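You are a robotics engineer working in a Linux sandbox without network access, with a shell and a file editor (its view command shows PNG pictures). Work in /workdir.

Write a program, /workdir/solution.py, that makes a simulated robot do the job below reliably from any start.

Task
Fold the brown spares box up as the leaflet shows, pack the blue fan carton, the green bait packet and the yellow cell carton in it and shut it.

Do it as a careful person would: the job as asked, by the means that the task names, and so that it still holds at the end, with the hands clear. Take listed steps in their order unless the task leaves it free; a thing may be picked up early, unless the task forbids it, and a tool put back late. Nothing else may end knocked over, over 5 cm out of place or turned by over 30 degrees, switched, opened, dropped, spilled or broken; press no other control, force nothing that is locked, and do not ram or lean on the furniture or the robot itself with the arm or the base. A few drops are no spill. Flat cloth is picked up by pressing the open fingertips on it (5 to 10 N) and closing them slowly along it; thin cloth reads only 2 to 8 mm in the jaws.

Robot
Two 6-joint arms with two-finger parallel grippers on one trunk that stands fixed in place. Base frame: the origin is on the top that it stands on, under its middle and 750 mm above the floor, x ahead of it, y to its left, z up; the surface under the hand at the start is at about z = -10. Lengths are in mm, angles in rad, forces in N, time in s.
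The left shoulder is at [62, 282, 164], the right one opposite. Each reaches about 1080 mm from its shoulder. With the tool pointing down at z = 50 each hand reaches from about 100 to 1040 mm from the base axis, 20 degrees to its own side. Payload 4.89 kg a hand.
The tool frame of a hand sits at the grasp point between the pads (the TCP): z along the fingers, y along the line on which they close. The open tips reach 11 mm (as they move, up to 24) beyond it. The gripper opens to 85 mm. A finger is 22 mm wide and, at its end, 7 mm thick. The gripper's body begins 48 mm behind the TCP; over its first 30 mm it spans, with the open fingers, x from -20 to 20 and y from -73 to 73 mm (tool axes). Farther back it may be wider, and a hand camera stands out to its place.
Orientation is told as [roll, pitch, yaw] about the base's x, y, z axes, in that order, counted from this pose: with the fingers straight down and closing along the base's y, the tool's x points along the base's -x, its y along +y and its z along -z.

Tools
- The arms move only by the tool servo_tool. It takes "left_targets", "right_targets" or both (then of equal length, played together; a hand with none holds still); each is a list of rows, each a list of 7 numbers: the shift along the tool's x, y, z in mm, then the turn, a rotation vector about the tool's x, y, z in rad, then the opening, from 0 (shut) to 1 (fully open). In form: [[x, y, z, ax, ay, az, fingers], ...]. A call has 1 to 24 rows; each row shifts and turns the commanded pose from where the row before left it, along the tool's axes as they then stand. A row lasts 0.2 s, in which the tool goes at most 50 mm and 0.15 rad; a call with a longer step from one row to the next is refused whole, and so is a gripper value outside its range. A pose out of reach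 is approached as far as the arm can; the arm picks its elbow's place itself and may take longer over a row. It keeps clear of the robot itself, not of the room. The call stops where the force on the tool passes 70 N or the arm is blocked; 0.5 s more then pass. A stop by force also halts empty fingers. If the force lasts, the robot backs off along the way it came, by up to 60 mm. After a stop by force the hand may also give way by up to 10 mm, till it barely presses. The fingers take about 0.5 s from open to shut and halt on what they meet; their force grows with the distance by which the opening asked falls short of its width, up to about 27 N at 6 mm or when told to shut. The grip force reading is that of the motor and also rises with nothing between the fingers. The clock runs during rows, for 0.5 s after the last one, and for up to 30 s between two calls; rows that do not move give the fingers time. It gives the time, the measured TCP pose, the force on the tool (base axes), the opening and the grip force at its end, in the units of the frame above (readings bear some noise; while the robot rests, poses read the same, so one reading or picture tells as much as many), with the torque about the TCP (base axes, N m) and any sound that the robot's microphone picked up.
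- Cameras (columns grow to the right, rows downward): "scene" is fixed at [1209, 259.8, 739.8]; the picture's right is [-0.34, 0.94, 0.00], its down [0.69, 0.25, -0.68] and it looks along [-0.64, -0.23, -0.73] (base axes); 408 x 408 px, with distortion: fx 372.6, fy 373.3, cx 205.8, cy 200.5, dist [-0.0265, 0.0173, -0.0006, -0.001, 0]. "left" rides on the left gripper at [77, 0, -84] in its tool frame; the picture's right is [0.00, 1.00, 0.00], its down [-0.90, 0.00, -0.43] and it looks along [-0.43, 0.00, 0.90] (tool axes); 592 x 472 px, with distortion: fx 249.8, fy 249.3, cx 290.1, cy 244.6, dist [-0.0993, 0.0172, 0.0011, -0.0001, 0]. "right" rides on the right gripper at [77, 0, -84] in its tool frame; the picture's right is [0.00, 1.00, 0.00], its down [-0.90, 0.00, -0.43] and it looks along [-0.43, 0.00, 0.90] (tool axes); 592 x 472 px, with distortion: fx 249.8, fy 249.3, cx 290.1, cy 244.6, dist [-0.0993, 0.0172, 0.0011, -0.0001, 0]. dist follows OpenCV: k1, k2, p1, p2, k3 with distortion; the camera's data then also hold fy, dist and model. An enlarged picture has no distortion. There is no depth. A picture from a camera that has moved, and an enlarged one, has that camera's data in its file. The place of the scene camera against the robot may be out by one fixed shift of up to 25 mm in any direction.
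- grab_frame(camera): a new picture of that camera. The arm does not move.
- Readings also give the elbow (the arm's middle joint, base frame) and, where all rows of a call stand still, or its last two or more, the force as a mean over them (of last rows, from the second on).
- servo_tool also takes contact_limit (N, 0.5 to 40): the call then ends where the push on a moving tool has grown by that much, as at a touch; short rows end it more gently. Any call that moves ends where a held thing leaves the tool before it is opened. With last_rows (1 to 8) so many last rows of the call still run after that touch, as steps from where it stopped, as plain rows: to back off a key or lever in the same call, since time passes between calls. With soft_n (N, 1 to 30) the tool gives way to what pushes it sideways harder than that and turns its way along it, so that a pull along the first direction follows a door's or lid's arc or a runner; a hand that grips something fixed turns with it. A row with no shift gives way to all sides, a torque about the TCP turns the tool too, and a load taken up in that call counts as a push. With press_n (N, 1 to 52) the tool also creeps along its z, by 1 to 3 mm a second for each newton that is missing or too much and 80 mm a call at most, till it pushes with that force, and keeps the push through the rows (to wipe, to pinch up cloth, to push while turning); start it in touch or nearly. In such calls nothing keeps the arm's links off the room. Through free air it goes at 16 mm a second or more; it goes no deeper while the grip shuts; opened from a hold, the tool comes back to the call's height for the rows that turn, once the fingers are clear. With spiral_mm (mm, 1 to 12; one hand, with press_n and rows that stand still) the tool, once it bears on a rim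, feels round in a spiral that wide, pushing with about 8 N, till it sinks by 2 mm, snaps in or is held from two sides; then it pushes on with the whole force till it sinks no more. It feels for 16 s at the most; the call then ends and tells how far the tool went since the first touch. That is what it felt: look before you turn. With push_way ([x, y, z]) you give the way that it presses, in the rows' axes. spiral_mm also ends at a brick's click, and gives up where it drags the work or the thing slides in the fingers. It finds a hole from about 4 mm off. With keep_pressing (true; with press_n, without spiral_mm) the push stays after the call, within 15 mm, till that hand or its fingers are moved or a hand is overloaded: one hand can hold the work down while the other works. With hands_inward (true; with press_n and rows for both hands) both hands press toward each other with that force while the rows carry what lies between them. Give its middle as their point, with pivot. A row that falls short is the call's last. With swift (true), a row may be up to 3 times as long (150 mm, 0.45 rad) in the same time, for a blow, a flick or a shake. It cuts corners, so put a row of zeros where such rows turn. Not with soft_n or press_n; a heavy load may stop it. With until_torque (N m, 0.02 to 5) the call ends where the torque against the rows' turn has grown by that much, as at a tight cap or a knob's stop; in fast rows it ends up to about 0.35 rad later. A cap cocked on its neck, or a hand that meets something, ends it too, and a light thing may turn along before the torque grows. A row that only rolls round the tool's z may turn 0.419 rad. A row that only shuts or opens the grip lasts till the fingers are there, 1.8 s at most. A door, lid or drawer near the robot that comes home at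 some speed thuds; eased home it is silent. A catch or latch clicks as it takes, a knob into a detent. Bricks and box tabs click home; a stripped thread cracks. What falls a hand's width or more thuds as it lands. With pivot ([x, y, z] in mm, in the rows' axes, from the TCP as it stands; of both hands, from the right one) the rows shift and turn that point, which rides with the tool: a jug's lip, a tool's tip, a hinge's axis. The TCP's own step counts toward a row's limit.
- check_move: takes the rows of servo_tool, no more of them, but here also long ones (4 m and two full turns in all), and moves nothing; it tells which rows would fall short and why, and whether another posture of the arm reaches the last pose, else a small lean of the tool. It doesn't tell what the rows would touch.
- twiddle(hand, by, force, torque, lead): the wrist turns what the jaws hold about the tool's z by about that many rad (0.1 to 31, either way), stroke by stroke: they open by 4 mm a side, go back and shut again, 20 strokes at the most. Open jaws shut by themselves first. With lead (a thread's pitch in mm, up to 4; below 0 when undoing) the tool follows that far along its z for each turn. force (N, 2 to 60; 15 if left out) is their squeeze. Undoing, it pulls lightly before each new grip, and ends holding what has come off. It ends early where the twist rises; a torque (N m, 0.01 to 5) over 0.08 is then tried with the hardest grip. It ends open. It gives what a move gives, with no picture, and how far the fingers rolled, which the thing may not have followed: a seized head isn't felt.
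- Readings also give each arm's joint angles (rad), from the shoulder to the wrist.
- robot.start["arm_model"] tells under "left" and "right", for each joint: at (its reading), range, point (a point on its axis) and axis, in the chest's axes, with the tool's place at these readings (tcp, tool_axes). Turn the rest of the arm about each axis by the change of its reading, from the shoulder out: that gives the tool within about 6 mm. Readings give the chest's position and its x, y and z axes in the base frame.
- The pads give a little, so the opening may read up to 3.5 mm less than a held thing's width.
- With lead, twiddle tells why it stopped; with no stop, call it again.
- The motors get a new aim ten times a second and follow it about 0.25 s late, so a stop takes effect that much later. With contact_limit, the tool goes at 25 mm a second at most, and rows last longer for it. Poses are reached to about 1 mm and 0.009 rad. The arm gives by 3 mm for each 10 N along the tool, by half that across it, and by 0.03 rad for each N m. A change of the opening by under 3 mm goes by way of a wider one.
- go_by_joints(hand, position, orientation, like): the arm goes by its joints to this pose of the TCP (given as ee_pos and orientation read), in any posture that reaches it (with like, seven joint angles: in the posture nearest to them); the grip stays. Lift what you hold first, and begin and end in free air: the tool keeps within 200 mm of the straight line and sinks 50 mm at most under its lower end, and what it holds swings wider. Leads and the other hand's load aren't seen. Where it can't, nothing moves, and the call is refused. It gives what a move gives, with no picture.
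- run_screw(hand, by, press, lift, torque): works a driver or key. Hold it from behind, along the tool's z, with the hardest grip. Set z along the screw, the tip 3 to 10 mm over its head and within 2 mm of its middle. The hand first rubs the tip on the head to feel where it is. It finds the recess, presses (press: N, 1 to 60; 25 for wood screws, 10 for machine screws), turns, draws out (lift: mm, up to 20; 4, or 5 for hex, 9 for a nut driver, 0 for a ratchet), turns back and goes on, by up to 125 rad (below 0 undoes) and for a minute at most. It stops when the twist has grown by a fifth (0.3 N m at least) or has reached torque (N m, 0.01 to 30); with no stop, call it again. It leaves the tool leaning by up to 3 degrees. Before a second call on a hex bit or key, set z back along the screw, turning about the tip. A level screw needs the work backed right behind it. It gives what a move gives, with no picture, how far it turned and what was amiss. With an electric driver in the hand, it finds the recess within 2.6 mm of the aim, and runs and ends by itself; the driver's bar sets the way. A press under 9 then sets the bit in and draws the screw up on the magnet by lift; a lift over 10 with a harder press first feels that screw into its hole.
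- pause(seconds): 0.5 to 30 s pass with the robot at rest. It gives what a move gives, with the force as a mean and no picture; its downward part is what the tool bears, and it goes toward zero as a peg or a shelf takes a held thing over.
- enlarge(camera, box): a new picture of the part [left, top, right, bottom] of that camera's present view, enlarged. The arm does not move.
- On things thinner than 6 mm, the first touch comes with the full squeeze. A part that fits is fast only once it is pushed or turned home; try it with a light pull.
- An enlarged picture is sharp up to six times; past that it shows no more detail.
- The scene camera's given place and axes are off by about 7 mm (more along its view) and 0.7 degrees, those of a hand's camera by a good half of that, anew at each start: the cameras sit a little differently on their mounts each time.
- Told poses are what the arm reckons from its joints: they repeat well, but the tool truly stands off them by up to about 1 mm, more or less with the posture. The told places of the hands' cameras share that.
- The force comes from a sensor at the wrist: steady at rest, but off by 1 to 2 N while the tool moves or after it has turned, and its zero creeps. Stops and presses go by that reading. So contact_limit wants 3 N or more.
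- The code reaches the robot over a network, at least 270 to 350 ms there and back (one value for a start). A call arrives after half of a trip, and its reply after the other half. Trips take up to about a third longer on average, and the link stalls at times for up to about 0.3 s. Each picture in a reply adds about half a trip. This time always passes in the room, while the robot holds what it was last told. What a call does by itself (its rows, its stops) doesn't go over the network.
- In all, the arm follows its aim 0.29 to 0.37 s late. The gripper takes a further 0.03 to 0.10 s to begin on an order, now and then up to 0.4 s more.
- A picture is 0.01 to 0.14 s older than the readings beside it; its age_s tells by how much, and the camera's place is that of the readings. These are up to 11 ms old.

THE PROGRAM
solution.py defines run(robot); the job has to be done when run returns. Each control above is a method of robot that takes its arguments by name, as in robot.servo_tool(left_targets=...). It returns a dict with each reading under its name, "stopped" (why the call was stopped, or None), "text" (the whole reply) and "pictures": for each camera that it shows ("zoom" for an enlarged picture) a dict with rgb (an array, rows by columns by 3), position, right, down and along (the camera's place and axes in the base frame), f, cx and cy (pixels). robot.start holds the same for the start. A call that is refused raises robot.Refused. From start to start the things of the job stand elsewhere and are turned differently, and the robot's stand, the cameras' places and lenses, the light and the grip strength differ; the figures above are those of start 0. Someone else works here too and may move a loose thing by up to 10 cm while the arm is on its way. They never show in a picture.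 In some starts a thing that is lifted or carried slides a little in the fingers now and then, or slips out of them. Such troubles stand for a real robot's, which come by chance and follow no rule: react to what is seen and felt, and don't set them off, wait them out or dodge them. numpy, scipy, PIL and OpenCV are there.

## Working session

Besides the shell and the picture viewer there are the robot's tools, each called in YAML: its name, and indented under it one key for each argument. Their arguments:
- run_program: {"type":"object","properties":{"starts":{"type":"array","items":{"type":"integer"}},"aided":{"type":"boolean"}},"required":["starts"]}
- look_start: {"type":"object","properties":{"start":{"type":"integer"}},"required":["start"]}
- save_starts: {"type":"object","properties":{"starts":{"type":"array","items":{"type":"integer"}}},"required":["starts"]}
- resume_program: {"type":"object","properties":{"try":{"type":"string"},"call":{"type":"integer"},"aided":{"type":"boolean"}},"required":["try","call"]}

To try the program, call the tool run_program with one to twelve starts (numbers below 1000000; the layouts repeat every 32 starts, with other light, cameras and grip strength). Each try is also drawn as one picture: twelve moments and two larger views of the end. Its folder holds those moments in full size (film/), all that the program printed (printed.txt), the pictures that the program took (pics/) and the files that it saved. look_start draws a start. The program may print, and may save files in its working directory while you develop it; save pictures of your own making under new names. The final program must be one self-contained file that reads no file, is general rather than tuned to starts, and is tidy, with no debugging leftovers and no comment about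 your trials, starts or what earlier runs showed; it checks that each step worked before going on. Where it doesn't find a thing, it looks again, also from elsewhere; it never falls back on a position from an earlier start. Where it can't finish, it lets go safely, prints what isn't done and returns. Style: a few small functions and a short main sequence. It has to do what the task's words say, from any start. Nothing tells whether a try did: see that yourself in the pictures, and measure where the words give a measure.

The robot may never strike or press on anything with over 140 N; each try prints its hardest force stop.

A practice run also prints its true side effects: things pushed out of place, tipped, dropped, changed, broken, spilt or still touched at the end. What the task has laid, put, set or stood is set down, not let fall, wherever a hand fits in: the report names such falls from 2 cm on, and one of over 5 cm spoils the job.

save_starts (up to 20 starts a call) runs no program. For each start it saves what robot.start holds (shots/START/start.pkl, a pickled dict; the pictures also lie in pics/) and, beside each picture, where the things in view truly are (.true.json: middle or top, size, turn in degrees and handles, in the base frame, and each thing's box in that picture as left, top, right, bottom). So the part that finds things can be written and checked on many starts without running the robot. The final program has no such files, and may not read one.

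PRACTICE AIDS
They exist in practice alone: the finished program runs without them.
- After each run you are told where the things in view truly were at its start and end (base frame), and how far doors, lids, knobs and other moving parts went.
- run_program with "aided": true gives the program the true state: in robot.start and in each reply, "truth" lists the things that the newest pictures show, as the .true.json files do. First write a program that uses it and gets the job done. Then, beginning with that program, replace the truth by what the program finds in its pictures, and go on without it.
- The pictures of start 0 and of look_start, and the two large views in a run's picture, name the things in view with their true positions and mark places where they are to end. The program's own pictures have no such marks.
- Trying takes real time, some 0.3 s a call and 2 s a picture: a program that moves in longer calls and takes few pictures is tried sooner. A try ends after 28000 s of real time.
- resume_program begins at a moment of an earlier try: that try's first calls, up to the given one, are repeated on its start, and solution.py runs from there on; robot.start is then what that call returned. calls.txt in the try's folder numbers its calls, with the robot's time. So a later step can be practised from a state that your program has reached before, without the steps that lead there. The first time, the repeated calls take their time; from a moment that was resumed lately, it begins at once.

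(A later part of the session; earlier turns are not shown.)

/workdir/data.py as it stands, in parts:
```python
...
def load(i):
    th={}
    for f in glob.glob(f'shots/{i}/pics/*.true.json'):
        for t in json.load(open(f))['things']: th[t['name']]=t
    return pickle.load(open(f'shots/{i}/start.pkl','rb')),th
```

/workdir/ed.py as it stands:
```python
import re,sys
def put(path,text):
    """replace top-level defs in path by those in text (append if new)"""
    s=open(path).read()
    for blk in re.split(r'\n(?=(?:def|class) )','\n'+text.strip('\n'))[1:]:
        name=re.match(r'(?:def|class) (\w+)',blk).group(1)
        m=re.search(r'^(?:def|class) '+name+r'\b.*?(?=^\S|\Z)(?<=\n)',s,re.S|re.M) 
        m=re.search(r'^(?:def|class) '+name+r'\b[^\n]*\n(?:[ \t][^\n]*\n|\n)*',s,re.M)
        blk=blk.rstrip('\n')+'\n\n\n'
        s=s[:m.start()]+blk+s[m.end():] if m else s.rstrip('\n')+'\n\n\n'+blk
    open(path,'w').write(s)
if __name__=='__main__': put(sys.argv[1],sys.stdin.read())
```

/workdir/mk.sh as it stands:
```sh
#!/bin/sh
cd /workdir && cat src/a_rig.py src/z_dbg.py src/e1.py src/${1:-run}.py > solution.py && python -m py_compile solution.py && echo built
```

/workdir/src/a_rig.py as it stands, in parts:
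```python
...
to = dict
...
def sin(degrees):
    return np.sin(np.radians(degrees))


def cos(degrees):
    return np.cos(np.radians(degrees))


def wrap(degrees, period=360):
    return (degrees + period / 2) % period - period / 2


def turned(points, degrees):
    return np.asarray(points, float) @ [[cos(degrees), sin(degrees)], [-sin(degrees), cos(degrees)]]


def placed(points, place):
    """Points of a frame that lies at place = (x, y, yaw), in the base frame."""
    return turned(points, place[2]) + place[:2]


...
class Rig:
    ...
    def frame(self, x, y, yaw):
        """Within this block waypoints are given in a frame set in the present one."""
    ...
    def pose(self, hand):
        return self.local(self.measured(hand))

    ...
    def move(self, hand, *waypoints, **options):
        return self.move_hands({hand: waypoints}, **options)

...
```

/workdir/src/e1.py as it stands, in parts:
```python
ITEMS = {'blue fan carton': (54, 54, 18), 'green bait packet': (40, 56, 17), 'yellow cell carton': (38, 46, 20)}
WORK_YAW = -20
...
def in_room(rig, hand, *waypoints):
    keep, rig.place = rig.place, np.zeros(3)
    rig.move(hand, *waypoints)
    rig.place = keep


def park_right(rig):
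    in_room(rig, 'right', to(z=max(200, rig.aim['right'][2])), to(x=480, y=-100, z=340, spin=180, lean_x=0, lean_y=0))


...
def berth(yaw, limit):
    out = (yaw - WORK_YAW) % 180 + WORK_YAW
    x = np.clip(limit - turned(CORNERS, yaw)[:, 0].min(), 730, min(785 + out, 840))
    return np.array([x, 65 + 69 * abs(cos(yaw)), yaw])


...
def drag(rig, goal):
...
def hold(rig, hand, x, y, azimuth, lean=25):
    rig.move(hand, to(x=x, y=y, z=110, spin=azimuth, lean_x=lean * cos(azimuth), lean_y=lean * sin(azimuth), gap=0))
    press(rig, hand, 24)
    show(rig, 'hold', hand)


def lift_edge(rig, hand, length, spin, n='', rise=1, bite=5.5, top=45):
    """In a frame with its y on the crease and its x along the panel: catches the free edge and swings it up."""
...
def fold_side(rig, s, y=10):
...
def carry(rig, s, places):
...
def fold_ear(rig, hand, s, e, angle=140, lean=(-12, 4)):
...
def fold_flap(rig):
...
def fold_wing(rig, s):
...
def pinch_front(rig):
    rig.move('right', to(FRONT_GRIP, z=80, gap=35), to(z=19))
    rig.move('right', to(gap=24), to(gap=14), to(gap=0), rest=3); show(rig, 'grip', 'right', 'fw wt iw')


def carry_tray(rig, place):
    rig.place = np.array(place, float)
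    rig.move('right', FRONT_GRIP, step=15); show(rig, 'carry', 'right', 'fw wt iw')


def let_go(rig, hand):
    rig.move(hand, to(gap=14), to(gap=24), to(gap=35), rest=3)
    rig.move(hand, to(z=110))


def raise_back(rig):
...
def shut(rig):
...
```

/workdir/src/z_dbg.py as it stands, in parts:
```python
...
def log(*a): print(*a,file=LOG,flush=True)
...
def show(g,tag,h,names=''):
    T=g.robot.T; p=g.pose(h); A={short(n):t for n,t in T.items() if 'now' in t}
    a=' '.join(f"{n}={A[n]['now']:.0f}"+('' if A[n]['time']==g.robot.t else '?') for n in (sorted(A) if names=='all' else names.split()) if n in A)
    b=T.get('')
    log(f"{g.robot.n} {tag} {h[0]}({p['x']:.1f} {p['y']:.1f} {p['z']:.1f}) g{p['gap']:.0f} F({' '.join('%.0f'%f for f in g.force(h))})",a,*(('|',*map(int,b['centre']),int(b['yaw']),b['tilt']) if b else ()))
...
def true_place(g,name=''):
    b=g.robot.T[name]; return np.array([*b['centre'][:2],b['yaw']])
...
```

run_program:
  starts: [25,8,20]
  aided: true

```text
start 25: the program ran to its end; ended at 781 s after 298 calls; force stops 0; side effects: none; picture: runs/048_start25/film.png
truly, at the start (base frame, mm): brown spares box middle [703.0, 31.0, -8.0], turned -90.0 degrees; blue fan carton middle [313.0, -34.0, 11.0], turned -82.0 degrees; brown spares box inside top [704.0, 31.0, -7.0], turned -90.0 degrees; green bait packet middle [397.0, -18.0, 11.0], turned -79.0 degrees; yellow cell carton middle [480.0, -2.0, 12.0], turned -76.0 degrees; brown spares box right front ear middle [615.0, -73.0, -8.0], turned to -0.0 degrees (shut 90.0, open 0.0); brown spares box left front ear middle [616.0, 135.0, -8.0], turned to -0.0 degrees (shut 90.0, open 0.0); narrow parts board middle [397.0, -18.0, -4.0], turned -79.0 degrees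; brown spares box left side middle [703.0, 135.0, -8.0], turned to -0.0 degrees (shut 90.0, open 0.0); brown spares box right side middle [702.0, -73.0, -8.0], turned to -0.0 degrees (shut 90.0, open 0.0); brown spares box inner wall middle [567.0, 31.0, -8.0], turned to 0.0 degrees (shut 90.0, open 0.0); brown spares box wall top middle [592.0, 31.0, -8.0], turned to -0.0 degrees (shut 90.0, open 0.0); brown spares box front wall middle [618.0, 31.0, -8.0], turned to -0.0 degrees (shut 90.0, open 0.0); box leaflet middle [864.0, -276.0, 123.0], turned 174.0 degrees; brown spares box left back ear middle [787.0, 135.0, -8.0], turned to 0.0 degrees (shut 90.0, open 0.0); brown spares box right back ear middle [786.0, -73.0, -8.0], turned to 0.0 degrees (shut 90.0, open 0.0)
truly, at the end (base frame, mm): blue fan carton middle [698.0, 155.0, 2.0], turned -18.0 degrees; brown spares box lid middle [738.0, 151.0, 51.0], turned to 79.1 degrees (shut 90.0, open 0.0); brown spares box lid flap middle [719.0, 96.0, 49.0], turned to 92.3 degrees (shut 90.0, open 0.0); brown spares box wall top middle [715.0, 86.0, 37.0], turned to 86.2 degrees (shut 90.0, open 0.0); brown spares box left lid wing middle [666.0, 169.0, 36.0], turned to 99.4 degrees (shut 90.0, open 0.0); brown spares box inner wall middle [716.0, 89.0, 15.0], turned to 92.9 degrees (shut 90.0, open 0.0); brown spares box front wall middle [714.0, 83.0, 14.0], turned to 89.3 degrees (shut 90.0, open 0.0); brown spares box left side middle [658.0, 169.0, 14.0], turned to 89.8 degrees (shut 90.0, open 0.0); brown spares box right lid wing middle [807.0, 119.0, 36.0], turned to 96.3 degrees (shut 90.0, open 0.0); brown spares box back wall middle [756.0, 200.0, 14.0], turned to 85.6 degrees (shut 90.0, open 0.0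); brown spares box right side middle [812.0, 113.0, 14.0], turned to 89.7 degrees (shut 90.0, open 0.0); narrow parts board middle [397.0, -18.0, -4.0], turned -79.0 degrees; box leaflet middle [864.0, -276.0, 123.0], turned 174.0 degrees
truly, parts that move: brown spares box right front ear turns from 90 (shut) to 0 (open) degrees: -0 at the start, -42 to 136.9 on the way, 89.6 at the end; brown spares box left front ear turns from 90 (shut) to 0 (open) degrees: -0 at the start, -43.9 to 137.1 on the way, 89.6 at the end; brown spares box left side turns from 90 (shut) to 0 (open) degrees: -0 at the start, -0 to 150.4 on the way, 89.8 at the end; brown spares box right side turns from 90 (shut) to 0 (open) degrees: -0 at the start, -0 to 150 on the way, 89.7 at the end; brown spares box inner wall turns from 90 (shut) to 0 (open) degrees: 0 at the start, -1.4 to 109.1 on the way, 92.9 at the end; brown spares box wall top turns from 90 (shut) to 0 (open) degrees: -0 at the start, -0 to 98.3 on the way, 86.2 at the end; brown spares box front wall turns from 90 (shut) to 0 (open) degrees: -0 at the start, -0.1 to 90.6 on the way, 89.3 at the end; brown spares box left back ear turns from 90 (shut) to 0 (open) degrees: 0 at the start, -43.8 to 159.3 on the way, 89.3 at the end

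start 8: the program ran to its end; ended at 403 s after 159 calls; force stops 0; side effects: none; picture: runs/048_start8/film.png
truly, at the start (base frame, mm): brown spares box middle [839.0, -50.0, -8.0], turned 29.0 degrees; blue fan carton middle [384.0, 54.0, 11.0], turned -89.0 degrees; brown spares box inside top [838.0, -49.0, -7.0], turned 29.0 degrees; green bait packet middle [468.0, 60.0, 11.0], turned -86.0 degrees; yellow cell carton middle [553.0, 66.0, 12.0], turned -82.0 degrees; narrow parts board middle [468.0, 60.0, -4.0], turned -86.0 degrees; brown spares box lid flap middle [722.0, 157.0, -8.0], turned to 0.0 degrees (shut 90.0, open 0.0); brown spares box left lid wing middle [676.0, 49.0, -8.0], turned to 0.0 degrees (shut 90.0, open 0.0); box leaflet middle [781.0, -366.0, 123.0], turned -162.0 degrees; brown spares box left side middle [748.0, -101.0, -8.0], turned to -0.0 degrees (shut 90.0, open 0.0); brown spares box left back ear middle [707.0, -28.0, -8.0], turned to 0.0 degrees (shut 90.0, open 0.0); brown spares box lid middle [759.0, 92.0, -8.0], turned to -0.0 degrees (shut 90.0, open 0.0); brown spares box left front ear middle [790.0, -177.0, -8.0], turned to -0.0 degrees (shut 90.0, open 0.0)
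truly, at the end (base frame, mm): brown spares box middle [730.0, 19.0, -8.0], turned -20.0 degrees; blue fan carton middle [384.0, 54.0, 11.0], turned -89.0 degrees; brown spares box inside top [731.0, 20.0, -7.0], turned -20.0 degrees; green bait packet middle [468.0, 60.0, 11.0], turned -86.0 degrees; yellow cell carton middle [553.0, 66.0, 12.0], turned -82.0 degrees; brown spares box wall top middle [710.0, -36.0, 38.0], turned to 70.0 degrees (shut 90.0, open 0.0); brown spares box inner wall middle [711.0, -33.0, 17.0], turned to 108.2 degrees (shut 90.0, open 0.0); brown spares box front wall middle [709.0, -39.0, 14.0], turned to 89.7 degrees (shut 90.0, open 0.0); brown spares box right front ear middle [760.0, -54.0, 14.0], turned to 89.6 degrees (shut 90.0, open 0.0); brown spares box left side middle [653.0, 47.0, 14.0], turned to 90.0 degrees (shut 90.0, open 0.0); brown spares box right side middle [807.0, -9.0, 14.0], turned to 89.7 degrees (shut 90.0, open 0.0); brown spares box left back ear middle [697.0, 92.0, 14.0], turned to 92.8 degrees (shut 90.0, open 0.0); brown spares box right back ear middle [802.0, 53.0, 14.0], turned to 93.3 degrees (shut 90.0, open 0.0); brown spares box back wall middle [759.0, 98.0, -8.0], turned to -0.0 degrees (shut 90.0, open 0.0); brown spares box lid flap middle [811.0, 242.0, -8.0], turned to -0.0 degrees (shut 90.0, open 0.0); brown spares box lid middle [786.0, 172.0, -8.0], turned to 0.0 degrees (shut 90.0, open 0.0)
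truly, parts that move: brown spares box lid flap turns from 90 (shut) to 0 (open) degrees: 0 at the start, 0 to 0 on the way, -0 at the end; brown spares box left lid wing turns from 90 (shut) to 0 (open) degrees: 0 at the start, 0 to 0.1 on the way, 0.1 at the end; brown spares box left side turns from 90 (shut) to 0 (open) degrees: -0 at the start, -0 to 150.8 on the way, 90 at the end; brown spares box left back ear turns from 90 (shut) to 0 (open) degrees: 0 at the start, -45.5 to 158.5 on the way, 92.8 at the end; brown spares box lid turns from 90 (shut) to 0 (open) degrees: -0 at the start, -0.4 to -0 on the way, 0 at the end; brown spares box left front ear turns from 90 (shut) to 0 (open) degrees: -0 at the start, -45.5 to 138.5 on the way, 89.6 at the end; brown spares box back wall turns from 90 (shut) to 0 (open) degrees: -0 at the start, -0.2 to 1.6 on the way, -0 at the end; brown spares box right lid wing turns from 90 (shut) to 0 (open) degrees: 0 at the start, 0 to 0.2 on the way, 0.2 at the end
UNFINISHED 159 stop ['left hand out of reach, approached as far as the arm can: row 2 (row 2: joint 6 at its end (1 is at the shoulder); short by 6.0 mm and 0.017 rad)']

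start 20: the program ran to its end; ended at 417 s after 161 calls; force stops 0; side effects: none; picture: runs/048_start20/film.png
truly, at the start (base frame, mm): brown spares box middle [850.0, 48.0, -8.0], turned 134.0 degrees; blue fan carton middle [441.0, 65.0, 11.0], turned 111.0 degrees; brown spares box inside top [849.0, 46.0, -7.0], turned 134.0 degrees; green bait packet middle [363.0, 30.0, 11.0], turned 115.0 degrees; yellow cell carton middle [286.0, -5.0, 12.0], turned 118.0 degrees; brown spares box right side middle [778.0, 123.0, -8.0], turned to -0.0 degrees (shut 90.0, open 0.0); brown spares box right front ear middle [840.0, 183.0, -8.0], turned to -0.0 degrees (shut 90.0, open 0.0); brown spares box right back ear middle [718.0, 65.0, -8.0], turned to 0.0 degrees (shut 90.0, open 0.0); box leaflet middle [688.0, -312.0, 123.0], turned 175.0 degrees; brown spares box lid flap middle [678.0, -117.0, -8.0], turned to 0.0 degrees (shut 90.0, open 0.0); brown spares box right lid wing middle [665.0, 0.0, -8.0], turned to 0.0 degrees (shut 90.0, open 0.0); brown spares box lid middle [732.0, -66.0, -8.0], turned to -0.0 degrees (shut 90.0, open 0.0); brown spares box front wall middle [911.0, 106.0, -8.0], turned to -0.0 degrees (shut 90.0, open 0.0); brown spares box back wall middle [789.0, -11.0, -8.0], turned to -0.0 degrees (shut 90.0, open 0.0); brown spares box wall top middle [929.0, 124.0, -8.0], turned to -0.0 degrees (shut 90.0, open 0.0); brown spares box inner wall middle [948.0, 141.0, -8.0], turned to 0.0 degrees (shut 90.0, open 0.0)
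truly, at the end (base frame, mm): brown spares box middle [729.0, 20.0, -8.0], turned -20.0 degrees; blue fan carton middle [441.0, 65.0, 11.0], turned 111.0 degrees; brown spares box inside top [730.0, 21.0, -7.0], turned -20.0 degrees; green bait packet middle [363.0, 30.0, 11.0], turned 115.0 degrees; yellow cell carton middle [286.0, -5.0, 12.0], turned 118.0 degrees; brown spares box wall top middle [709.0, -35.0, 37.0], turned to 75.9 degrees (shut 90.0, open 0.0); brown spares box inner wall middle [711.0, -32.0, 16.0], turned to 102.9 degrees (shut 90.0, open 0.0); brown spares box front wall middle [708.0, -38.0, 14.0], turned to 89.6 degrees (shut 90.0, open 0.0); brown spares box left side middle [653.0, 47.0, 14.0], turned to 90.1 degrees (shut 90.0, open 0.0); brown spares box right side middle [806.0, -8.0, 14.0], turned to 90.0 degrees (shut 90.0, open 0.0); brown spares box left back ear middle [696.0, 92.0, 14.0], turned to 92.6 degrees (shut 90.0, open 0.0); brown spares box right back ear middle [801.0, 55.0, 14.0], turned to 91.8 degrees (shut 90.0, open 0.0); brown spares box back wall middle [758.0, 99.0, -8.0], turned to -0.0 degrees (shut 90.0, open 0.0); brown spares box left lid wing middle [697.0, 207.0, -8.0], turned to 0.1 degrees (shut 90.0, open 0.0); brown spares box lid flap middle [810.0, 243.0, -8.0], turned to -0.0 degrees (shut 90.0, open 0.0); brown spares box lid middle [784.0, 173.0, -8.0], turned to 0.0 degrees (shut 90.0, open 0.0)
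truly, parts that move: brown spares box right side turns from 90 (shut) to 0 (open) degrees: -0 at the start, -0 to 150.5 on the way, 90 at the end; brown spares box right front ear turns from 90 (shut) to 0 (open) degrees: -0 at the start, -44.6 to 135.3 on the way, 89.6 at the end; brown spares box right back ear turns from 90 (shut) to 0 (open) degrees: 0 at the start, -44.6 to 156.9 on the way, 91.8 at the end; brown spares box lid flap turns from 90 (shut) to 0 (open) degrees: 0 at the start, 0 to 0 on the way, -0 at the end; brown spares box right lid wing turns from 90 (shut) to 0 (open) degrees: 0 at the start, 0 to 0.1 on the way, 0.1 at the end; brown spares box lid turns from 90 (shut) to 0 (open) degrees: -0 at the start, -0.4 to 0.2 on the way, 0 at the end; brown spares box front wall turns from 90 (shut) to 0 (open) degrees: -0 at the start, -0.1 to 89.9 on the way, 89.6 at the end; brown spares box back wall turns from 90 (shut) to 0 (open) degrees: -0 at the start, -0.4 to 1.6 on the way, -0 at the end
UNFINISHED 161 stop ['left hand out of reach, approached as far as the arm can: row 2 (row 2: joint 6 at its end (1 is at the shoulder); short by 20.0 mm and 0.017 rad)']
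```

```bash
cd /workdir && cut -c1-130 runs/048_start25/log.txt | grep -v LOOK | tail -n 42 | sed 's/lbe=.*fw=/fw=/'; for s in 8 20; do echo; grep -E "!|wt=" runs/048_start$s/log.txt | grep -v LOOK| cut -c1-75 | tail -n 14; done
```

```text
212 rel l(206.9 -0.7 199.1) g0 F(1 0 -2) bw=47 l=13? lf=52 llw=98? rlw=97? lbe=93 rbe=93 ls=90 | 730 130 -8 -20 0
227 item l(0.3 -0.2 19.6) g53 F(-0 0 -3)  | 730 130 -8 -20 0
230 down l(-38.4 0.3 9.7) g53 F(0 0 -1)  | 730 130 -8 -20 0
231 open l(-38.4 0.5 8.0) g59 F(-1 -0 -1)  | 730 130 -8 -20 0
240 item l(0.3 0.3 19.8) g55 F(-0 -0 -2)  | 730 130 -8 -20 0
243 down l(29.6 22.1 11.1) g55 F(-0 0 -3)  | 730 130 -8 -20 0
244 open l(29.6 22.0 9.0) g61 F(0 0 -3)  | 730 130 -8 -20 0
253 item l(0.1 -0.2 19.1) g46 F(0 -0 -3)  | 730 130 -8 -20 0
256 down l(30.3 -21.4 9.2) g46 F(-1 1 -3)  | 730 130 -8 -20 0
257 open l(30.3 -21.4 8.2) g51 F(-0 0 -2)  | 730 130 -8 -20 0
blue fan carton [-44.3  -1.2] 3.0 [-7.0, 11.0]
green bait packet [30.1 22.6] -90.0 [-7.0, 10.0]
yellow cell carton [ 30.3 -21.9] -90.0 [-7.0, 13.0]
265 top r(1.2 -67.1 44.4) g0 F(1 -0 16) ls=90 fw=90 wt=81 iw=98 | 730 130 -8 -20 0
269  l(-1.0 189.8 50.6) g84 F(-0 -0 -1) bw=46 l=1 lf=52 llw=98 rlw=97 fw=90 wt=81 | 730 130 -8 -20 0
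270  l(-0.8 150.2 75.2) g84 F(-0 0 -2) bw=62 l=2 lf=52 llw=98 rlw=97 fw=90 wt=81 | 730 130 -8 -20 0
271  l(-1.0 110.5 85.4) g84 F(0 0 -2) bw=78 l=3 lf=52 llw=98 rlw=97 fw=90 wt=81 | 730 130 -8 -20 0
272  l(-0.7 71.1 84.0) g84 F(-1 1 -2) bw=91 l=12 lf=52 llw=98 rlw=97 fw=90 wt=81 | 730 130 -7 -20 1
273  l(-0.9 37.4 71.4) g84 F(-1 5 -0) bw=91 l=39 lf=52 llw=98 rlw=97 fw=91 wt=81 | 731 130 -7 -20 1
274  l(-0.2 34.8 61.7) g84 F(2 4 2) bw=91 l=49 lf=52 llw=98 rlw=97 fw=90 wt=81 | 731 130 -8 -20 0
275  l(-0.1 33.0 55.9) g84 F(0 2 2) bw=91 l=56 lf=52 llw=98 rlw=97 fw=90 wt=81 | 731 130 -8 -20 0
278 free l(-1.0 32.7 54.3) g84 F(0 -0 -0) bw=91 l=56 lf=52 llw=98 rlw=97 fw=89 wt=81 | 730 128 -8 -20 0
279 tuck r(0.4 -79.6 78.9) g0 F(2 -0 0) bw=91 l=55 lf=53 llw=98 rlw=97 fw=89 wt=81 | 730 128 -8 -20 0
280 tuck r(0.6 -73.2 67.8) g0 F(3 -2 0) bw=90 l=55 lf=73 llw=98 rlw=97 fw=89 wt=81 | 730 128 -8 -20 0
281 tuck r(0.7 -67.2 57.4) g0 F(2 -1 0) bw=90 l=56 lf=87 llw=98 rlw=97 fw=89 wt=81 | 730 128 -8 -20 0
282 tuck r(0.3 -62.1 50.1) g0 F(2 -1 1) bw=89 l=58 lf=94 llw=98 rlw=97 fw=89 wt=81 | 730 128 -8 -20 0
283 tuck r(0.5 -61.6 48.1) g0 F(-0 -3 9) bw=89 l=58 lf=94 llw=98 rlw=97 fw=90 wt=81 | 730 128 -8 -20 0
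284 (1, 18, 40) l(-0.7 30.1 46.3) g84 F(-0 2 2) bw=91 l=66 lf=105 llw=98 rlw=97 fw=90 wt=82 | 730 128 -8 -20 0
284 tuck r(0.5 -61.7 48.0) g0 F(0 -3 9)  | 730 128 -8 -20 0
285 (1, 16, 35) l(-0.7 27.9 41.4) g84 F(-1 2 2) bw=91 l=74 lf=106 llw=98 rlw=97 fw=90 wt=82 | 730 128 -8 -20 0
285 tuck r(0.6 -61.6 47.9) g0 F(0 -3 9)  | 730 128 -8 -20 0
286 (1, 16, 31) l(-0.7 26.1 40.0) g85 F(-1 2 6) bw=90 l=78 lf=106 llw=98 rlw=97 fw=90 wt=82 | 730 128 -8 -20 0
286 tuck r(0.6 -61.9 47.9) g0 F(-0 -4 9)  | 730 128 -8 -20 0
287 (1, 16, 27) l(-0.4 24.6 40.9) g85 F(-3 1 12) bw=90 l=79 lf=104 llw=98 rlw=97 fw=90 wt=82 | 730 128 -9 -20 0
287 tuck r(0.7 -61.9 47.9) g0 F(-0 -3 9)  | 730 128 -9 -20 0
288 (1, 16, 24) l(-0.3 24.1 42.3) g85 F(-4 2 18) bw=89 l=80 lf=103 llw=98 rlw=97 fw=90 wt=82 | 731 128 -9 -20 0
288 tuck r(0.7 -61.9 47.9) g0 F(0 -3 9)  | 731 128 -9 -20 0
289 press r(1.9 -56.2 48.4) g0 F(-0 -18 15) bw=86 l=83 lf=107 llw=100 rlw=97 fw=90 wt=82 | 732 130 -9 -20 0
291 rel l(-0.0 32.5 42.4) g85 F(3 1 4) bw=86 l=83 lf=106 llw=102 rlw=96 fw=89 wt=86 | 733 133 -9 -20 0
292 rel l(-1.1 91.4 99.6) g84 F(0 -1 -1) bw=86 l=83 lf=104 llw=100 rlw=96 fw=89 wt=86 | 733 135 -8 -20 0
293 rel r(0.5 -52.0 55.5) g0 F(2 0 -0) bw=86 l=79 lf=92 llw=99 rlw=96 fw=89 wt=86 | 735 141 -8 -20 0
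298 END l(-22.4 -19.9 170.2) g84 F(-0 0 -3) bw=86 fw=89 iw=93 l=79 lbe=89 lf=92 lfe=90? llw=99 ls=90 rbe=89 rfe=90? rlw=96 rs=90 w

126  r(0.2 -47.7 35.1) g34 F(-3 1 5) fw=89 wt=98 iw=13 ls=90 rs=90 lfe=90 r
127  r(0.4 -47.6 28.9) g33 F(-2 2 7) fw=90 wt=98 iw=30 ls=90 rs=90 lfe=90 r
128  r(0.3 -49.4 23.8) g27 F(-3 4 7) fw=90 wt=98 iw=45 ls=90 rs=90 lfe=90 r
129  r(-0.1 -51.4 19.5) g23 F(-2 6 5) fw=90 wt=98 iw=58 ls=90 rs=90 lfe=90 
130  r(-0.1 -51.3 19.6) g20 F(-3 12 4) fw=89 wt=97 iw=61 ls=90 rs=90 lfe=90
131  r(-0.1 -51.5 19.7) g19 F(-0 17 1) fw=89 wt=94 iw=66 ls=90 rs=90 lfe=90
132  r(-0.1 -53.0 20.2) g17 F(-1 20 0) fw=88 wt=86 iw=78 ls=90 rs=90 lfe=90
133  r(-0.0 -54.2 20.5) g16 F(-1 15 0) fw=88 wt=81 iw=86 ls=90 rs=90 lfe=90
134  r(0.0 -57.8 19.6) g25 F(-2 7 -1) fw=88 wt=82 iw=83 ls=90 rs=90 lfe=90 
135  r(-0.2 -58.4 20.2) g35 F(-3 5 1) fw=88 wt=83 iw=73 ls=90 rs=90 lfe=90 
142 grip r(0.5 -58.3 19.4) g13 F(-3 2 3) fw=89 wt=73 iw=100 | 762 122 -8 -2
156 carry r(0.2 -59.0 18.8) g9 F(-3 2 -0) fw=90 wt=72 iw=108 | 730 19 -8 -2
  ! 159 ['left hand out of reach, approached as far as the arm can: row 2 (
159 END l(782.7 244.2 199.8) g0 F(1 1 2) bw=-0 fw=90 iw=108 l=0 lbe=93 lf=-

128  r(0.3 -46.8 29.2) g33 F(-1 -0 6) fw=88 wt=98 iw=28 ls=90 rs=90 lfe=90 
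  ! 129 ['stopped in row 2 (right hand): the held thing left the tool; the 
130  r(0.2 -49.6 22.6) g28 F(-0 3 2) fw=88 wt=98 iw=45 ls=90 rs=90 lfe=90 r
131  r(0.0 -52.3 20.6) g20 F(-1 1 7) fw=90 wt=98 iw=58 ls=90 rs=90 lfe=90 r
132  r(0.2 -53.0 20.3) g19 F(2 6 4) fw=89 wt=98 iw=60 ls=90 rs=90 lfe=90 rf
133  r(0.2 -53.2 20.5) g18 F(2 10 1) fw=89 wt=93 iw=66 ls=90 rs=90 lfe=90 r
134  r(0.4 -54.3 20.9) g17 F(1 13 -1) fw=88 wt=86 iw=77 ls=90 rs=90 lfe=90 
135  r(0.2 -55.2 20.7) g15 F(1 13 -1) fw=88 wt=80 iw=86 ls=90 rs=90 lfe=90 
136  r(0.0 -58.1 20.2) g25 F(1 5 -2) fw=88 wt=81 iw=83 ls=90 rs=90 lfe=90 r
137  r(0.3 -58.7 20.5) g36 F(-1 2 2) fw=88 wt=83 iw=71 ls=90 rs=90 lfe=90 r
144 grip r(0.2 -59.4 19.7) g9 F(-0 0 -1) fw=90 wt=71 iw=109 | 726 124 -8 -2
158 carry r(-0.3 -59.0 19.3) g9 F(-1 0 -1) fw=90 wt=72 iw=109 | 729 20 -8 -
  ! 161 ['left hand out of reach, approached as far as the arm can: row 2 (
161 END l(750.2 244.0 200.3) g0 F(-5 1 3) bw=-0 fw=90 iw=103 l=0? lbe=93 lf
```

View /workdir/runs/048_start25/film.png

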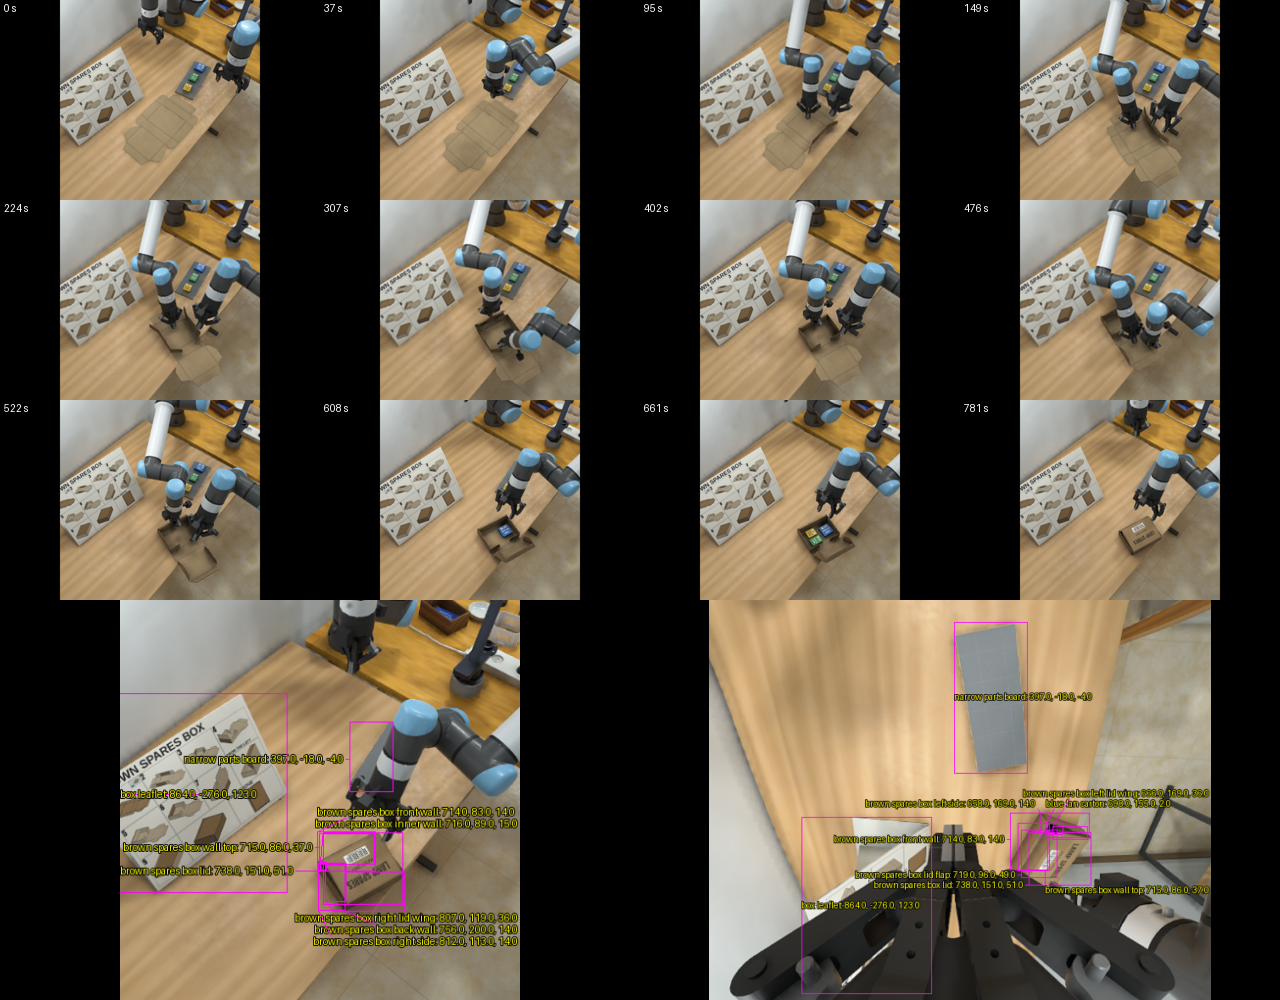

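```bash
cd /workdir && for s in 25 8 20; do echo; grep -E "heard|LOOK (front|tray)" runs/048_start$s/log.txt | sed 's/ l=.* wt/ wt/' | cut -c1-125; done; sed -n '/^12[0-9] /p;/^13[0-9] /p' runs/048_start25/log.txt | cut -c1-62; grep -h "heard" runs/03[78]_start25/printed.txt
```

```text
102 LOOK frontears l(0.7 32.1 7.7) g0 F(-1 -3 47) bw=1 fw=-0 iw=0 wt=0 | 726 129 -9 -20 0
140 LOOK front l(0.2 32.7 7.8) g0 F(-3 -1 51) bw=2 fw=90 iw=100 wt=79 | 727 130 -9 -20 0
144 LOOK tray l(-17.9 119.4 198.2) g0 F(-1 1 -3) bw=0 fw=90 iw=100 wt=79 | 724 131 -8 -20 0
  ! 145 ['heard: click, click']
158 LOOK tray l(-21.9 121.0 199.5) g0 F(-1 0 -3) bw=0 fw=90 iw=100 wt=80 | 724 130 -8 -20 0
164 LOOK tray l(-21.8 233.2 199.6) g0 F(-1 1 -3) bw=-0 fw=89 iw=99 wt=80 | 730 19 -8 -20 0

100 LOOK frontears l(-0.0 32.2 7.8) g0 F(0 -5 48) bw=1 fw=-0 iw=0 wt=-0 | 763 126 -9 -21 0
137 LOOK front l(0.1 31.6 7.5) g0 F(-0 -3 52) bw=2 fw=88 iw=73 wt=83 | 764 128 -9 -21 0
141 LOOK tray l(-18.2 123.5 198.9) g0 F(1 1 1) bw=0 fw=88 iw=68 wt=84 | 762 124 -8 -20 0
155 LOOK tray l(-22.3 119.7 200.1) g0 F(1 1 2) bw=0 fw=90 iw=109 wt=72 | 763 124 -8 -20 0

101 LOOK frontears l(0.2 32.7 7.4) g0 F(-4 -4 51) bw=1 fw=-0 iw=0 wt=0 | 729 125 -9 -21 0
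139 LOOK front l(-0.1 32.5 7.4) g0 F(-5 -2 58) bw=2 fw=88 iw=71 wt=83 | 730 126 -9 -21 0
143 LOOK tray l(-18.3 122.8 199.7) g0 F(-5 -1 3) bw=0 fw=88 iw=67 wt=84 | 727 124 -8 -21 0
157 LOOK tray l(-21.2 120.2 200.4) g0 F(-6 -1 3) bw=-0 fw=90 iw=109 wt=71 | 727 124 -8 -21 0
120  r(-21.1 -0.2 52.5) g0 F(1 3 3) fw=85 wt=79 iw=9 ls=86 rs=
121  r(-21.1 -0.2 48.2) g0 F(0 1 8) fw=84 wt=89 iw=8 ls=88 rs=
122  r(0.0 -40.5 45.8) g0 F(1 -0 4) fw=88 wt=93 iw=6 ls=90 rs=
123  r(-0.3 -43.7 46.6) g18 F(-1 1 5) fw=78 wt=97 iw=6 ls=90 r
124  r(-0.4 -57.1 46.7) g48 F(-0 3 4) fw=76 wt=96 iw=9 ls=90 r
125  r(-0.1 -57.9 39.6) g50 F(-2 3 5) fw=76 wt=96 iw=10 ls=90 
126  r(-0.0 -45.0 39.3) g35 F(-2 -2 1) fw=88 wt=91 iw=7 ls=90 
128  r(0.4 -45.7 34.1) g34 F(-1 1 5) fw=90 wt=98 iw=12 ls=90 r
129  r(0.3 -46.6 27.5) g33 F(-1 1 5) fw=90 wt=98 iw=28 ls=90 r
130  r(0.0 -48.6 21.4) g28 F(-1 4 2) fw=90 wt=98 iw=45 ls=90 r
132  r(0.0 -51.6 17.4) g22 F(-2 3 3) fw=89 wt=98 iw=59 ls=90 r
133  r(0.0 -51.8 17.5) g20 F(0 8 0) fw=89 wt=97 iw=62 ls=90 rs
134  r(0.0 -52.7 17.8) g19 F(1 12 -3) fw=88 wt=89 iw=73 ls=90 
135  r(-0.1 -56.9 19.7) g9 F(-3 6 2) fw=90 wt=71 iw=109 ls=90 
136  r(0.1 -58.6 19.2) g14 F(-1 1 -0) fw=90 wt=78 iw=101 ls=90
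137  r(0.2 -58.6 19.5) g24 F(-1 -0 -0) fw=90 wt=78 iw=100 ls=9
138  r(0.2 -58.7 19.3) g35 F(-1 -0 -0) fw=90 wt=79 iw=100 ls=9
  ! 13 ['heard: click, click']
```

```bash
cd /workdir
cat > sheet.py <<'E'
import pickle,sys,cv2,numpy as np
from PIL import Image
def sheet(ims,cols,path,scale=1):
    ims=[cv2.resize(i,None,fx=scale,fy=scale,interpolation=cv2.INTER_AREA) for i in ims]
    ims+= [np.zeros_like(ims[0])]*(-len(ims)%cols)
    Image.fromarray(np.vstack([np.hstack(ims[i:i+cols]) for i in range(0,len(ims),cols)])).save(path)
def label(im,t):
    im=np.ascontiguousarray(im).copy(); cv2.putText(im,t,(5,22),0,.7,(255,255,0),2); return im
if __name__=='__main__':
    S=pickle.load(open(f'runs/{sys.argv[1]}/shots.pkl','rb'))
    print([(i,s[0]) for i,s in enumerate(S)])
    sheet([label(S[int(i)][1]['rgb'],i+S[int(i)][0]) for i in sys.argv[2:]],3,'view/s.png')
E
python sheet.py 048_start25 1 8 12 15 17 18 23 26 33
```

```text
[(0, 'items'), (1, 'flat'), (2, 'flat'), (3, 'flat'), (4, 'flat'), (5, 'flat'), (6, 'held'), (7, 'side1'), (8, 'side1'), (9, 'side1'), (10, 'side1'), (11, 'side2'), (12, 'backears'), (13, 'backears'), (14, 'lhold'), (15, 'frontears'), (16, 'front'), (17, 'tray'), (18, 'tray'), (19, 'tray'), (20, 'lidheld'), (21, 'wings'), (22, 'flap'), (23, 'flap'), (24, 'flap'), (25, 'back'), (26, 'items'), (27, 'blue fan carton'), (28, 'packed'), (29, 'green bait packet'), (30, 'packed'), (31, 'yellow cell carton'), (32, 'packed'), (33, 'shutting'), (34, 'shut')]
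```

View /workdir/view/s.png

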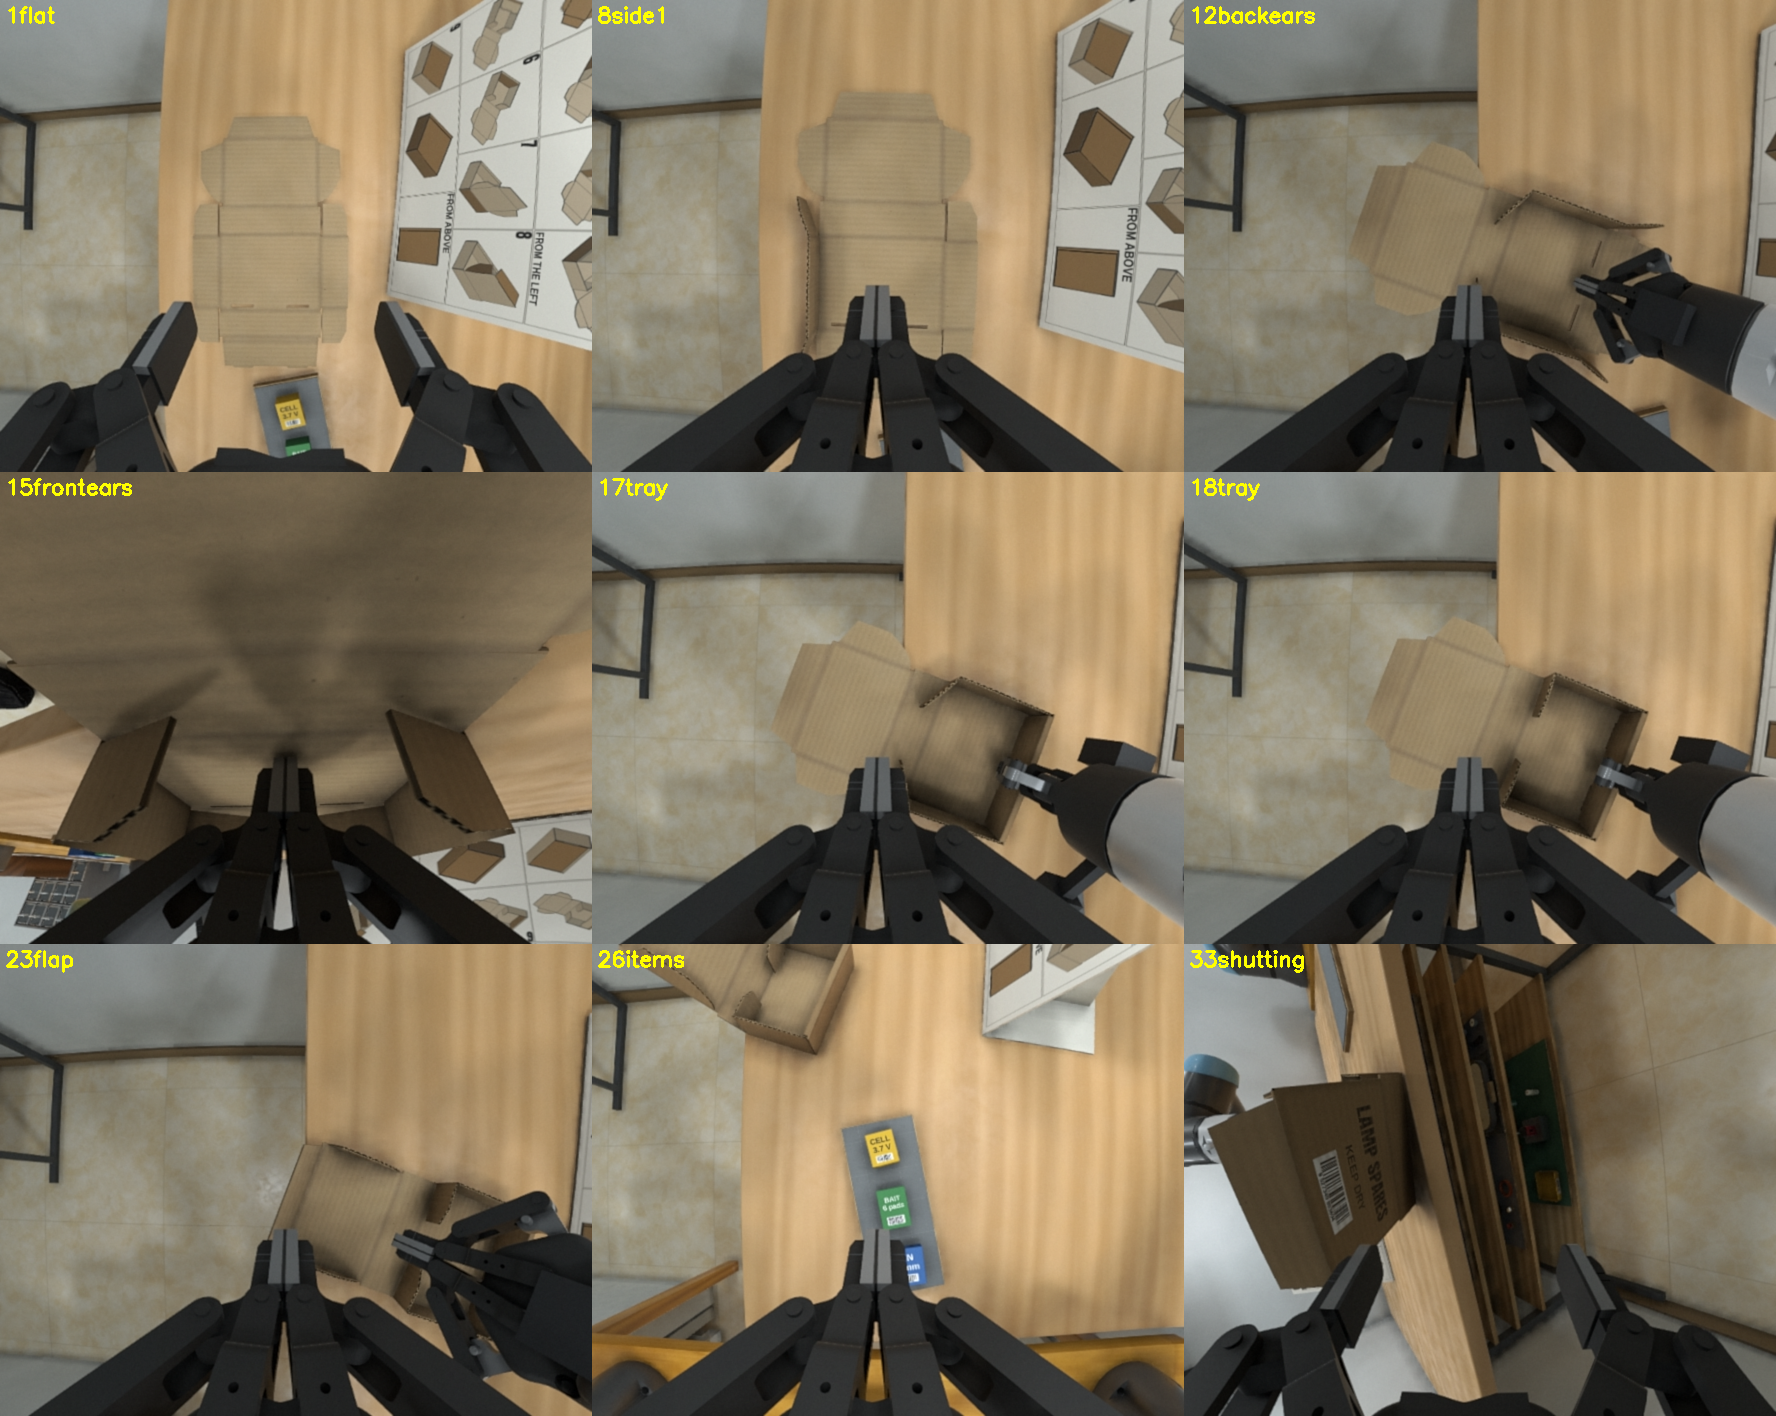

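```bash
cd /workdir && python ed.py src/e1.py <<'E'
def hover(rig, hand, x, y, z, azimuth, tilt=25):
    """Brings the open hand over a point of the table; at a tilt of 25 its camera looks straight down."""
    lean_x, lean_y = turned((-tilt, 0), azimuth)
    high = max(rig.aim[hand][2], z)
    in_room(rig, hand, to(z=high), to(x=x, y=y, spin=azimuth, lean_x=lean_x, lean_y=lean_y, gap=85), to(z=z))

def park(rig, hand):
    if hand == 'left':
        hover(rig, hand, 560, 400, 250, 180, 0)
    else:
        in_room(rig, hand, to(z=max(rig.aim[hand][2], 170)), to(x=560, z=340))
        hover(rig, hand, 380, -400, 340, 180, 0)

def survey(rig, hand):
    for z, azimuth, tilt in ((270, 60, 25), (150, 180, 0), (180, 290, 25)):
        hover(rig, hand, 720, 30, z, azimuth, tilt); shot(rig, 'survey', hand)
    rig.place = true_place(rig)

def look(rig, tag, hand='left', y=0):
    azimuth = WORK_YAW + (270 if hand == 'left' else 90)
    hover(rig, hand, *placed((0, y), rig.place) - turned((85, 0), azimuth), 180, azimuth)
    shot(rig, tag, hand)
    rig.place = true_place(rig); show(rig, 'LOOK ' + tag, hand, 'all' if tag not in('flat',) else '')

def front(rig):
    N='fw wt iw ls rs lfe rfe'
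    with rig.frame(0, -61.6, -90):
        c = lift_edge(rig, 'right', 93.4, 0, 'fw wt iw', rise=.88, top=40)
        rig.move('right', to(x=c + 88, z=28), to(x=c + 98, z=13), to(z=2), step=6); show(rig, 'back', 'right', N)
        rig.robot.grab_frame(camera='right')
        for u, z in ((90, 2), (85, 14), (78, 26), (68, 34), (57, 39), (45, 42), (30, 53), (15, 59), (0, 62), (-15, 61), (-26, 57), (-31, 50), (-31, 43)):
            rig.move('right', to(x=c + u, z=z), step=4); show(rig, '', 'right', N)
    for w in (to(spin=180), jaws(-56,-38,43), jaws(-84,-37,43), jaws(-84,-37,43,14), jaws(-63,-30,43,16), jaws(-63,-30,34,10), jaws(-63,-31,26,4), jaws(-63,-36,20)):
        rig.move('right', w, step=3); show(rig, '', 'right', N)
    N='fw wt iw'
    for _ in range(4):
        rig.move('right', jaws(-63,-41,15), jaws(-63,-45,16), jaws(-63,-49,17), to(y=-58.3, z=18, gap=0), to(z=22), step=1.5, rest=5); show(rig, 'pinch', 'right', N)
        gap = rig.pose('right')['gap']
        rig.move('right', to(gap=14), to(gap=24), to(gap=30), rest=3); show(rig, 'open', 'right', N)
        if gap < 11.5: break
    rig.move('right', to(z=60))
    rig.move('right', to(z=58, gap=0), rest=3)
    for z in (44, 40, 36):
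        rig.move('right', to(y=-58.3 - .2 * (48 - z), z=z), step=3, rest=1); show(rig, 'seat', 'right', N)
    rig.robot.pause(seconds=4)
    rig.move('right', to(y=-58.3, z=50), to(z=70), step=6); show(rig, 'seated', 'right', N)

def jaws(outer, inner, z, lean=0):
    gap = (inner - outer) / cos(lean)
    return to(y=(outer + inner) / 2, z=z - gap / 2 * sin(lean), lean_y=-lean, gap=gap)

def pack(rig, name, x, y, spin, side):
    """side: which of the item's sizes lies between the jaws."""
    width = ITEMS[name][side]
    tray = rig.place
    rig.place = true_place(rig, name)
    turn = min((90 - 90 * side, 270 - 90 * side), key=lambda a: abs(wrap(a + rig.place[2] - 130)))
    hover(rig, 'left', *rig.place[:2], 90, turn + rig.place[2], 0); shot(rig, name)
    rig.place = true_place(rig, name)
    rig.move('left', to(x=0, y=0, z=70, spin=turn, lean_x=0, lean_y=0, gap=width + 14), to(z=18))
    rig.move('left', to(gap=width - 10), rest=3); show(rig, 'item', 'left')
    rig.move('left', to(z=62))
    rig.place = tray
    rig.move('left', to(x=-140, y=0, spin=spin), to(x=x, y=y)); shot(rig, 'held ' + name)
    rig.move('left', to(z=20))
    rig.move('left', to(z=8.5), step=4); show(rig, 'down', 'left')
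    rig.move('left', to(gap=width + 5), rest=3); show(rig, 'open', 'left')
    rig.move('left', to(z=70), step=15)
E
python ed.py src/z_dbg.py <<'E'
def shot(rig,tag,hand='left'):
    p=rig.robot.grab_frame(camera=hand)['pictures'][hand]
    SHOTS.append((tag,dict(p,hand=hand),dict(rig.robot.T),rig.robot.t))
    return p
E
cat > src/run_full.py <<'E'


def main(rig):
    park(rig, 'right')
    hover(rig, 'left', 400, 0, 250, 20); shot(rig, 'items')
    limit = max(true_place(rig, name)[0] for name in ITEMS) + 70
    survey(rig, 'left')
    for _ in range(3):
        if np.linalg.norm((berth(rig.place[2], limit) - rig.place)[:2]) > 15:
            drag(rig, berth(rig.place[2], limit)); look(rig, 'flat')
    park(rig, 'left')
    survey(rig, 'right')
    in_room(rig, 'right', to(x=600, y=-40, z=200, spin=230))
    out = (rig.place[2] - WORK_YAW) % 180 + WORK_YAW
    s = round(cos(out - rig.place[2]))
    az = (250 if out < 40 else max(215, out + 100)) - rig.place[2]
    hold(rig, 'right', 42 * cos(az), 42 * sin(az), az)
    look(rig, 'held')
    fold_side(rig, s, -10 * sin(az))
    look(rig, 'side1')
    park_right(rig)
    look(rig, 'side1')
    carry(rig, s, [berth(WORK_YAW + a, limit) for a in np.linspace(wrap(rig.place[2] - WORK_YAW), 0, 7)])
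    look(rig, 'side1')
    hold(rig, 'right', 0, -42, 270)
    fold_side(rig, -s)
    look(rig, 'side2')
    for s in (1, -1): fold_ear(rig, 'left', s, 1, 110, (0, 22))
    look(rig, 'backears')
    rig.move('right', to(z=110), to(y=-120, z=130, lean_y=0))
    hold(rig, 'left', 0, 32, 90, 30)
    look(rig, 'lhold', 'right')
    for s in (1, -1): fold_ear(rig, 'right', s, -1)
    look(rig, 'frontears', 'right')
    front(rig)
    look(rig, 'front', 'right')
    rig.move('left', to(z=110), to(y=130))
    look(rig, 'tray', 'right')
    pinch_front(rig)
    for s in (1, -1): fold_ear(rig, 'left', s, 1, 158, (0, 22))
    look(rig, 'tray2')
    carry_tray(rig, (730, 20, WORK_YAW))
    let_go(rig, 'right')
    look(rig, 'tray2', y=175)
    hold(rig, 'right', 0, 135, 270, 30)
    look(rig, 'lidheld', y=175)
    for s in (1, -1): fold_wing(rig, s)
    look(rig, 'wings', y=175)
    fold_flap(rig)
    look(rig, 'flap', y=175)
    rig.move('right', to(z=110))
    pinch_front(rig)
    carry_tray(rig, (730, 130, WORK_YAW))
    look(rig, 'flap')
    raise_back(rig)
    let_go(rig, 'right'); park(rig, 'right')
    look(rig, 'back', y=-70)
    finish(rig)


def finish(rig):
    hover(rig, 'left', 400, 0, 250, 20); shot(rig, 'items')
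    for name, spot in zip(ITEMS, ((-35, -15, 180, 1), (27, 26, 90, 1), (33, -20, 90, 1))):
        pack(rig, name, *spot)
        look(rig, 'packed', y=-70)
    for name in ITEMS:
        p = true_place(rig, name); log(name, turned(p[:2] - rig.place[:2], -rig.place[2]), p[2] - rig.place[2], rig.robot.T[name]['foot_top_z'])
    shut(rig)
    look(rig, 'shut', 'right', -40)
    rig.robot.pause(seconds=30)
E
./mk.sh run_full
```

```text
built
```

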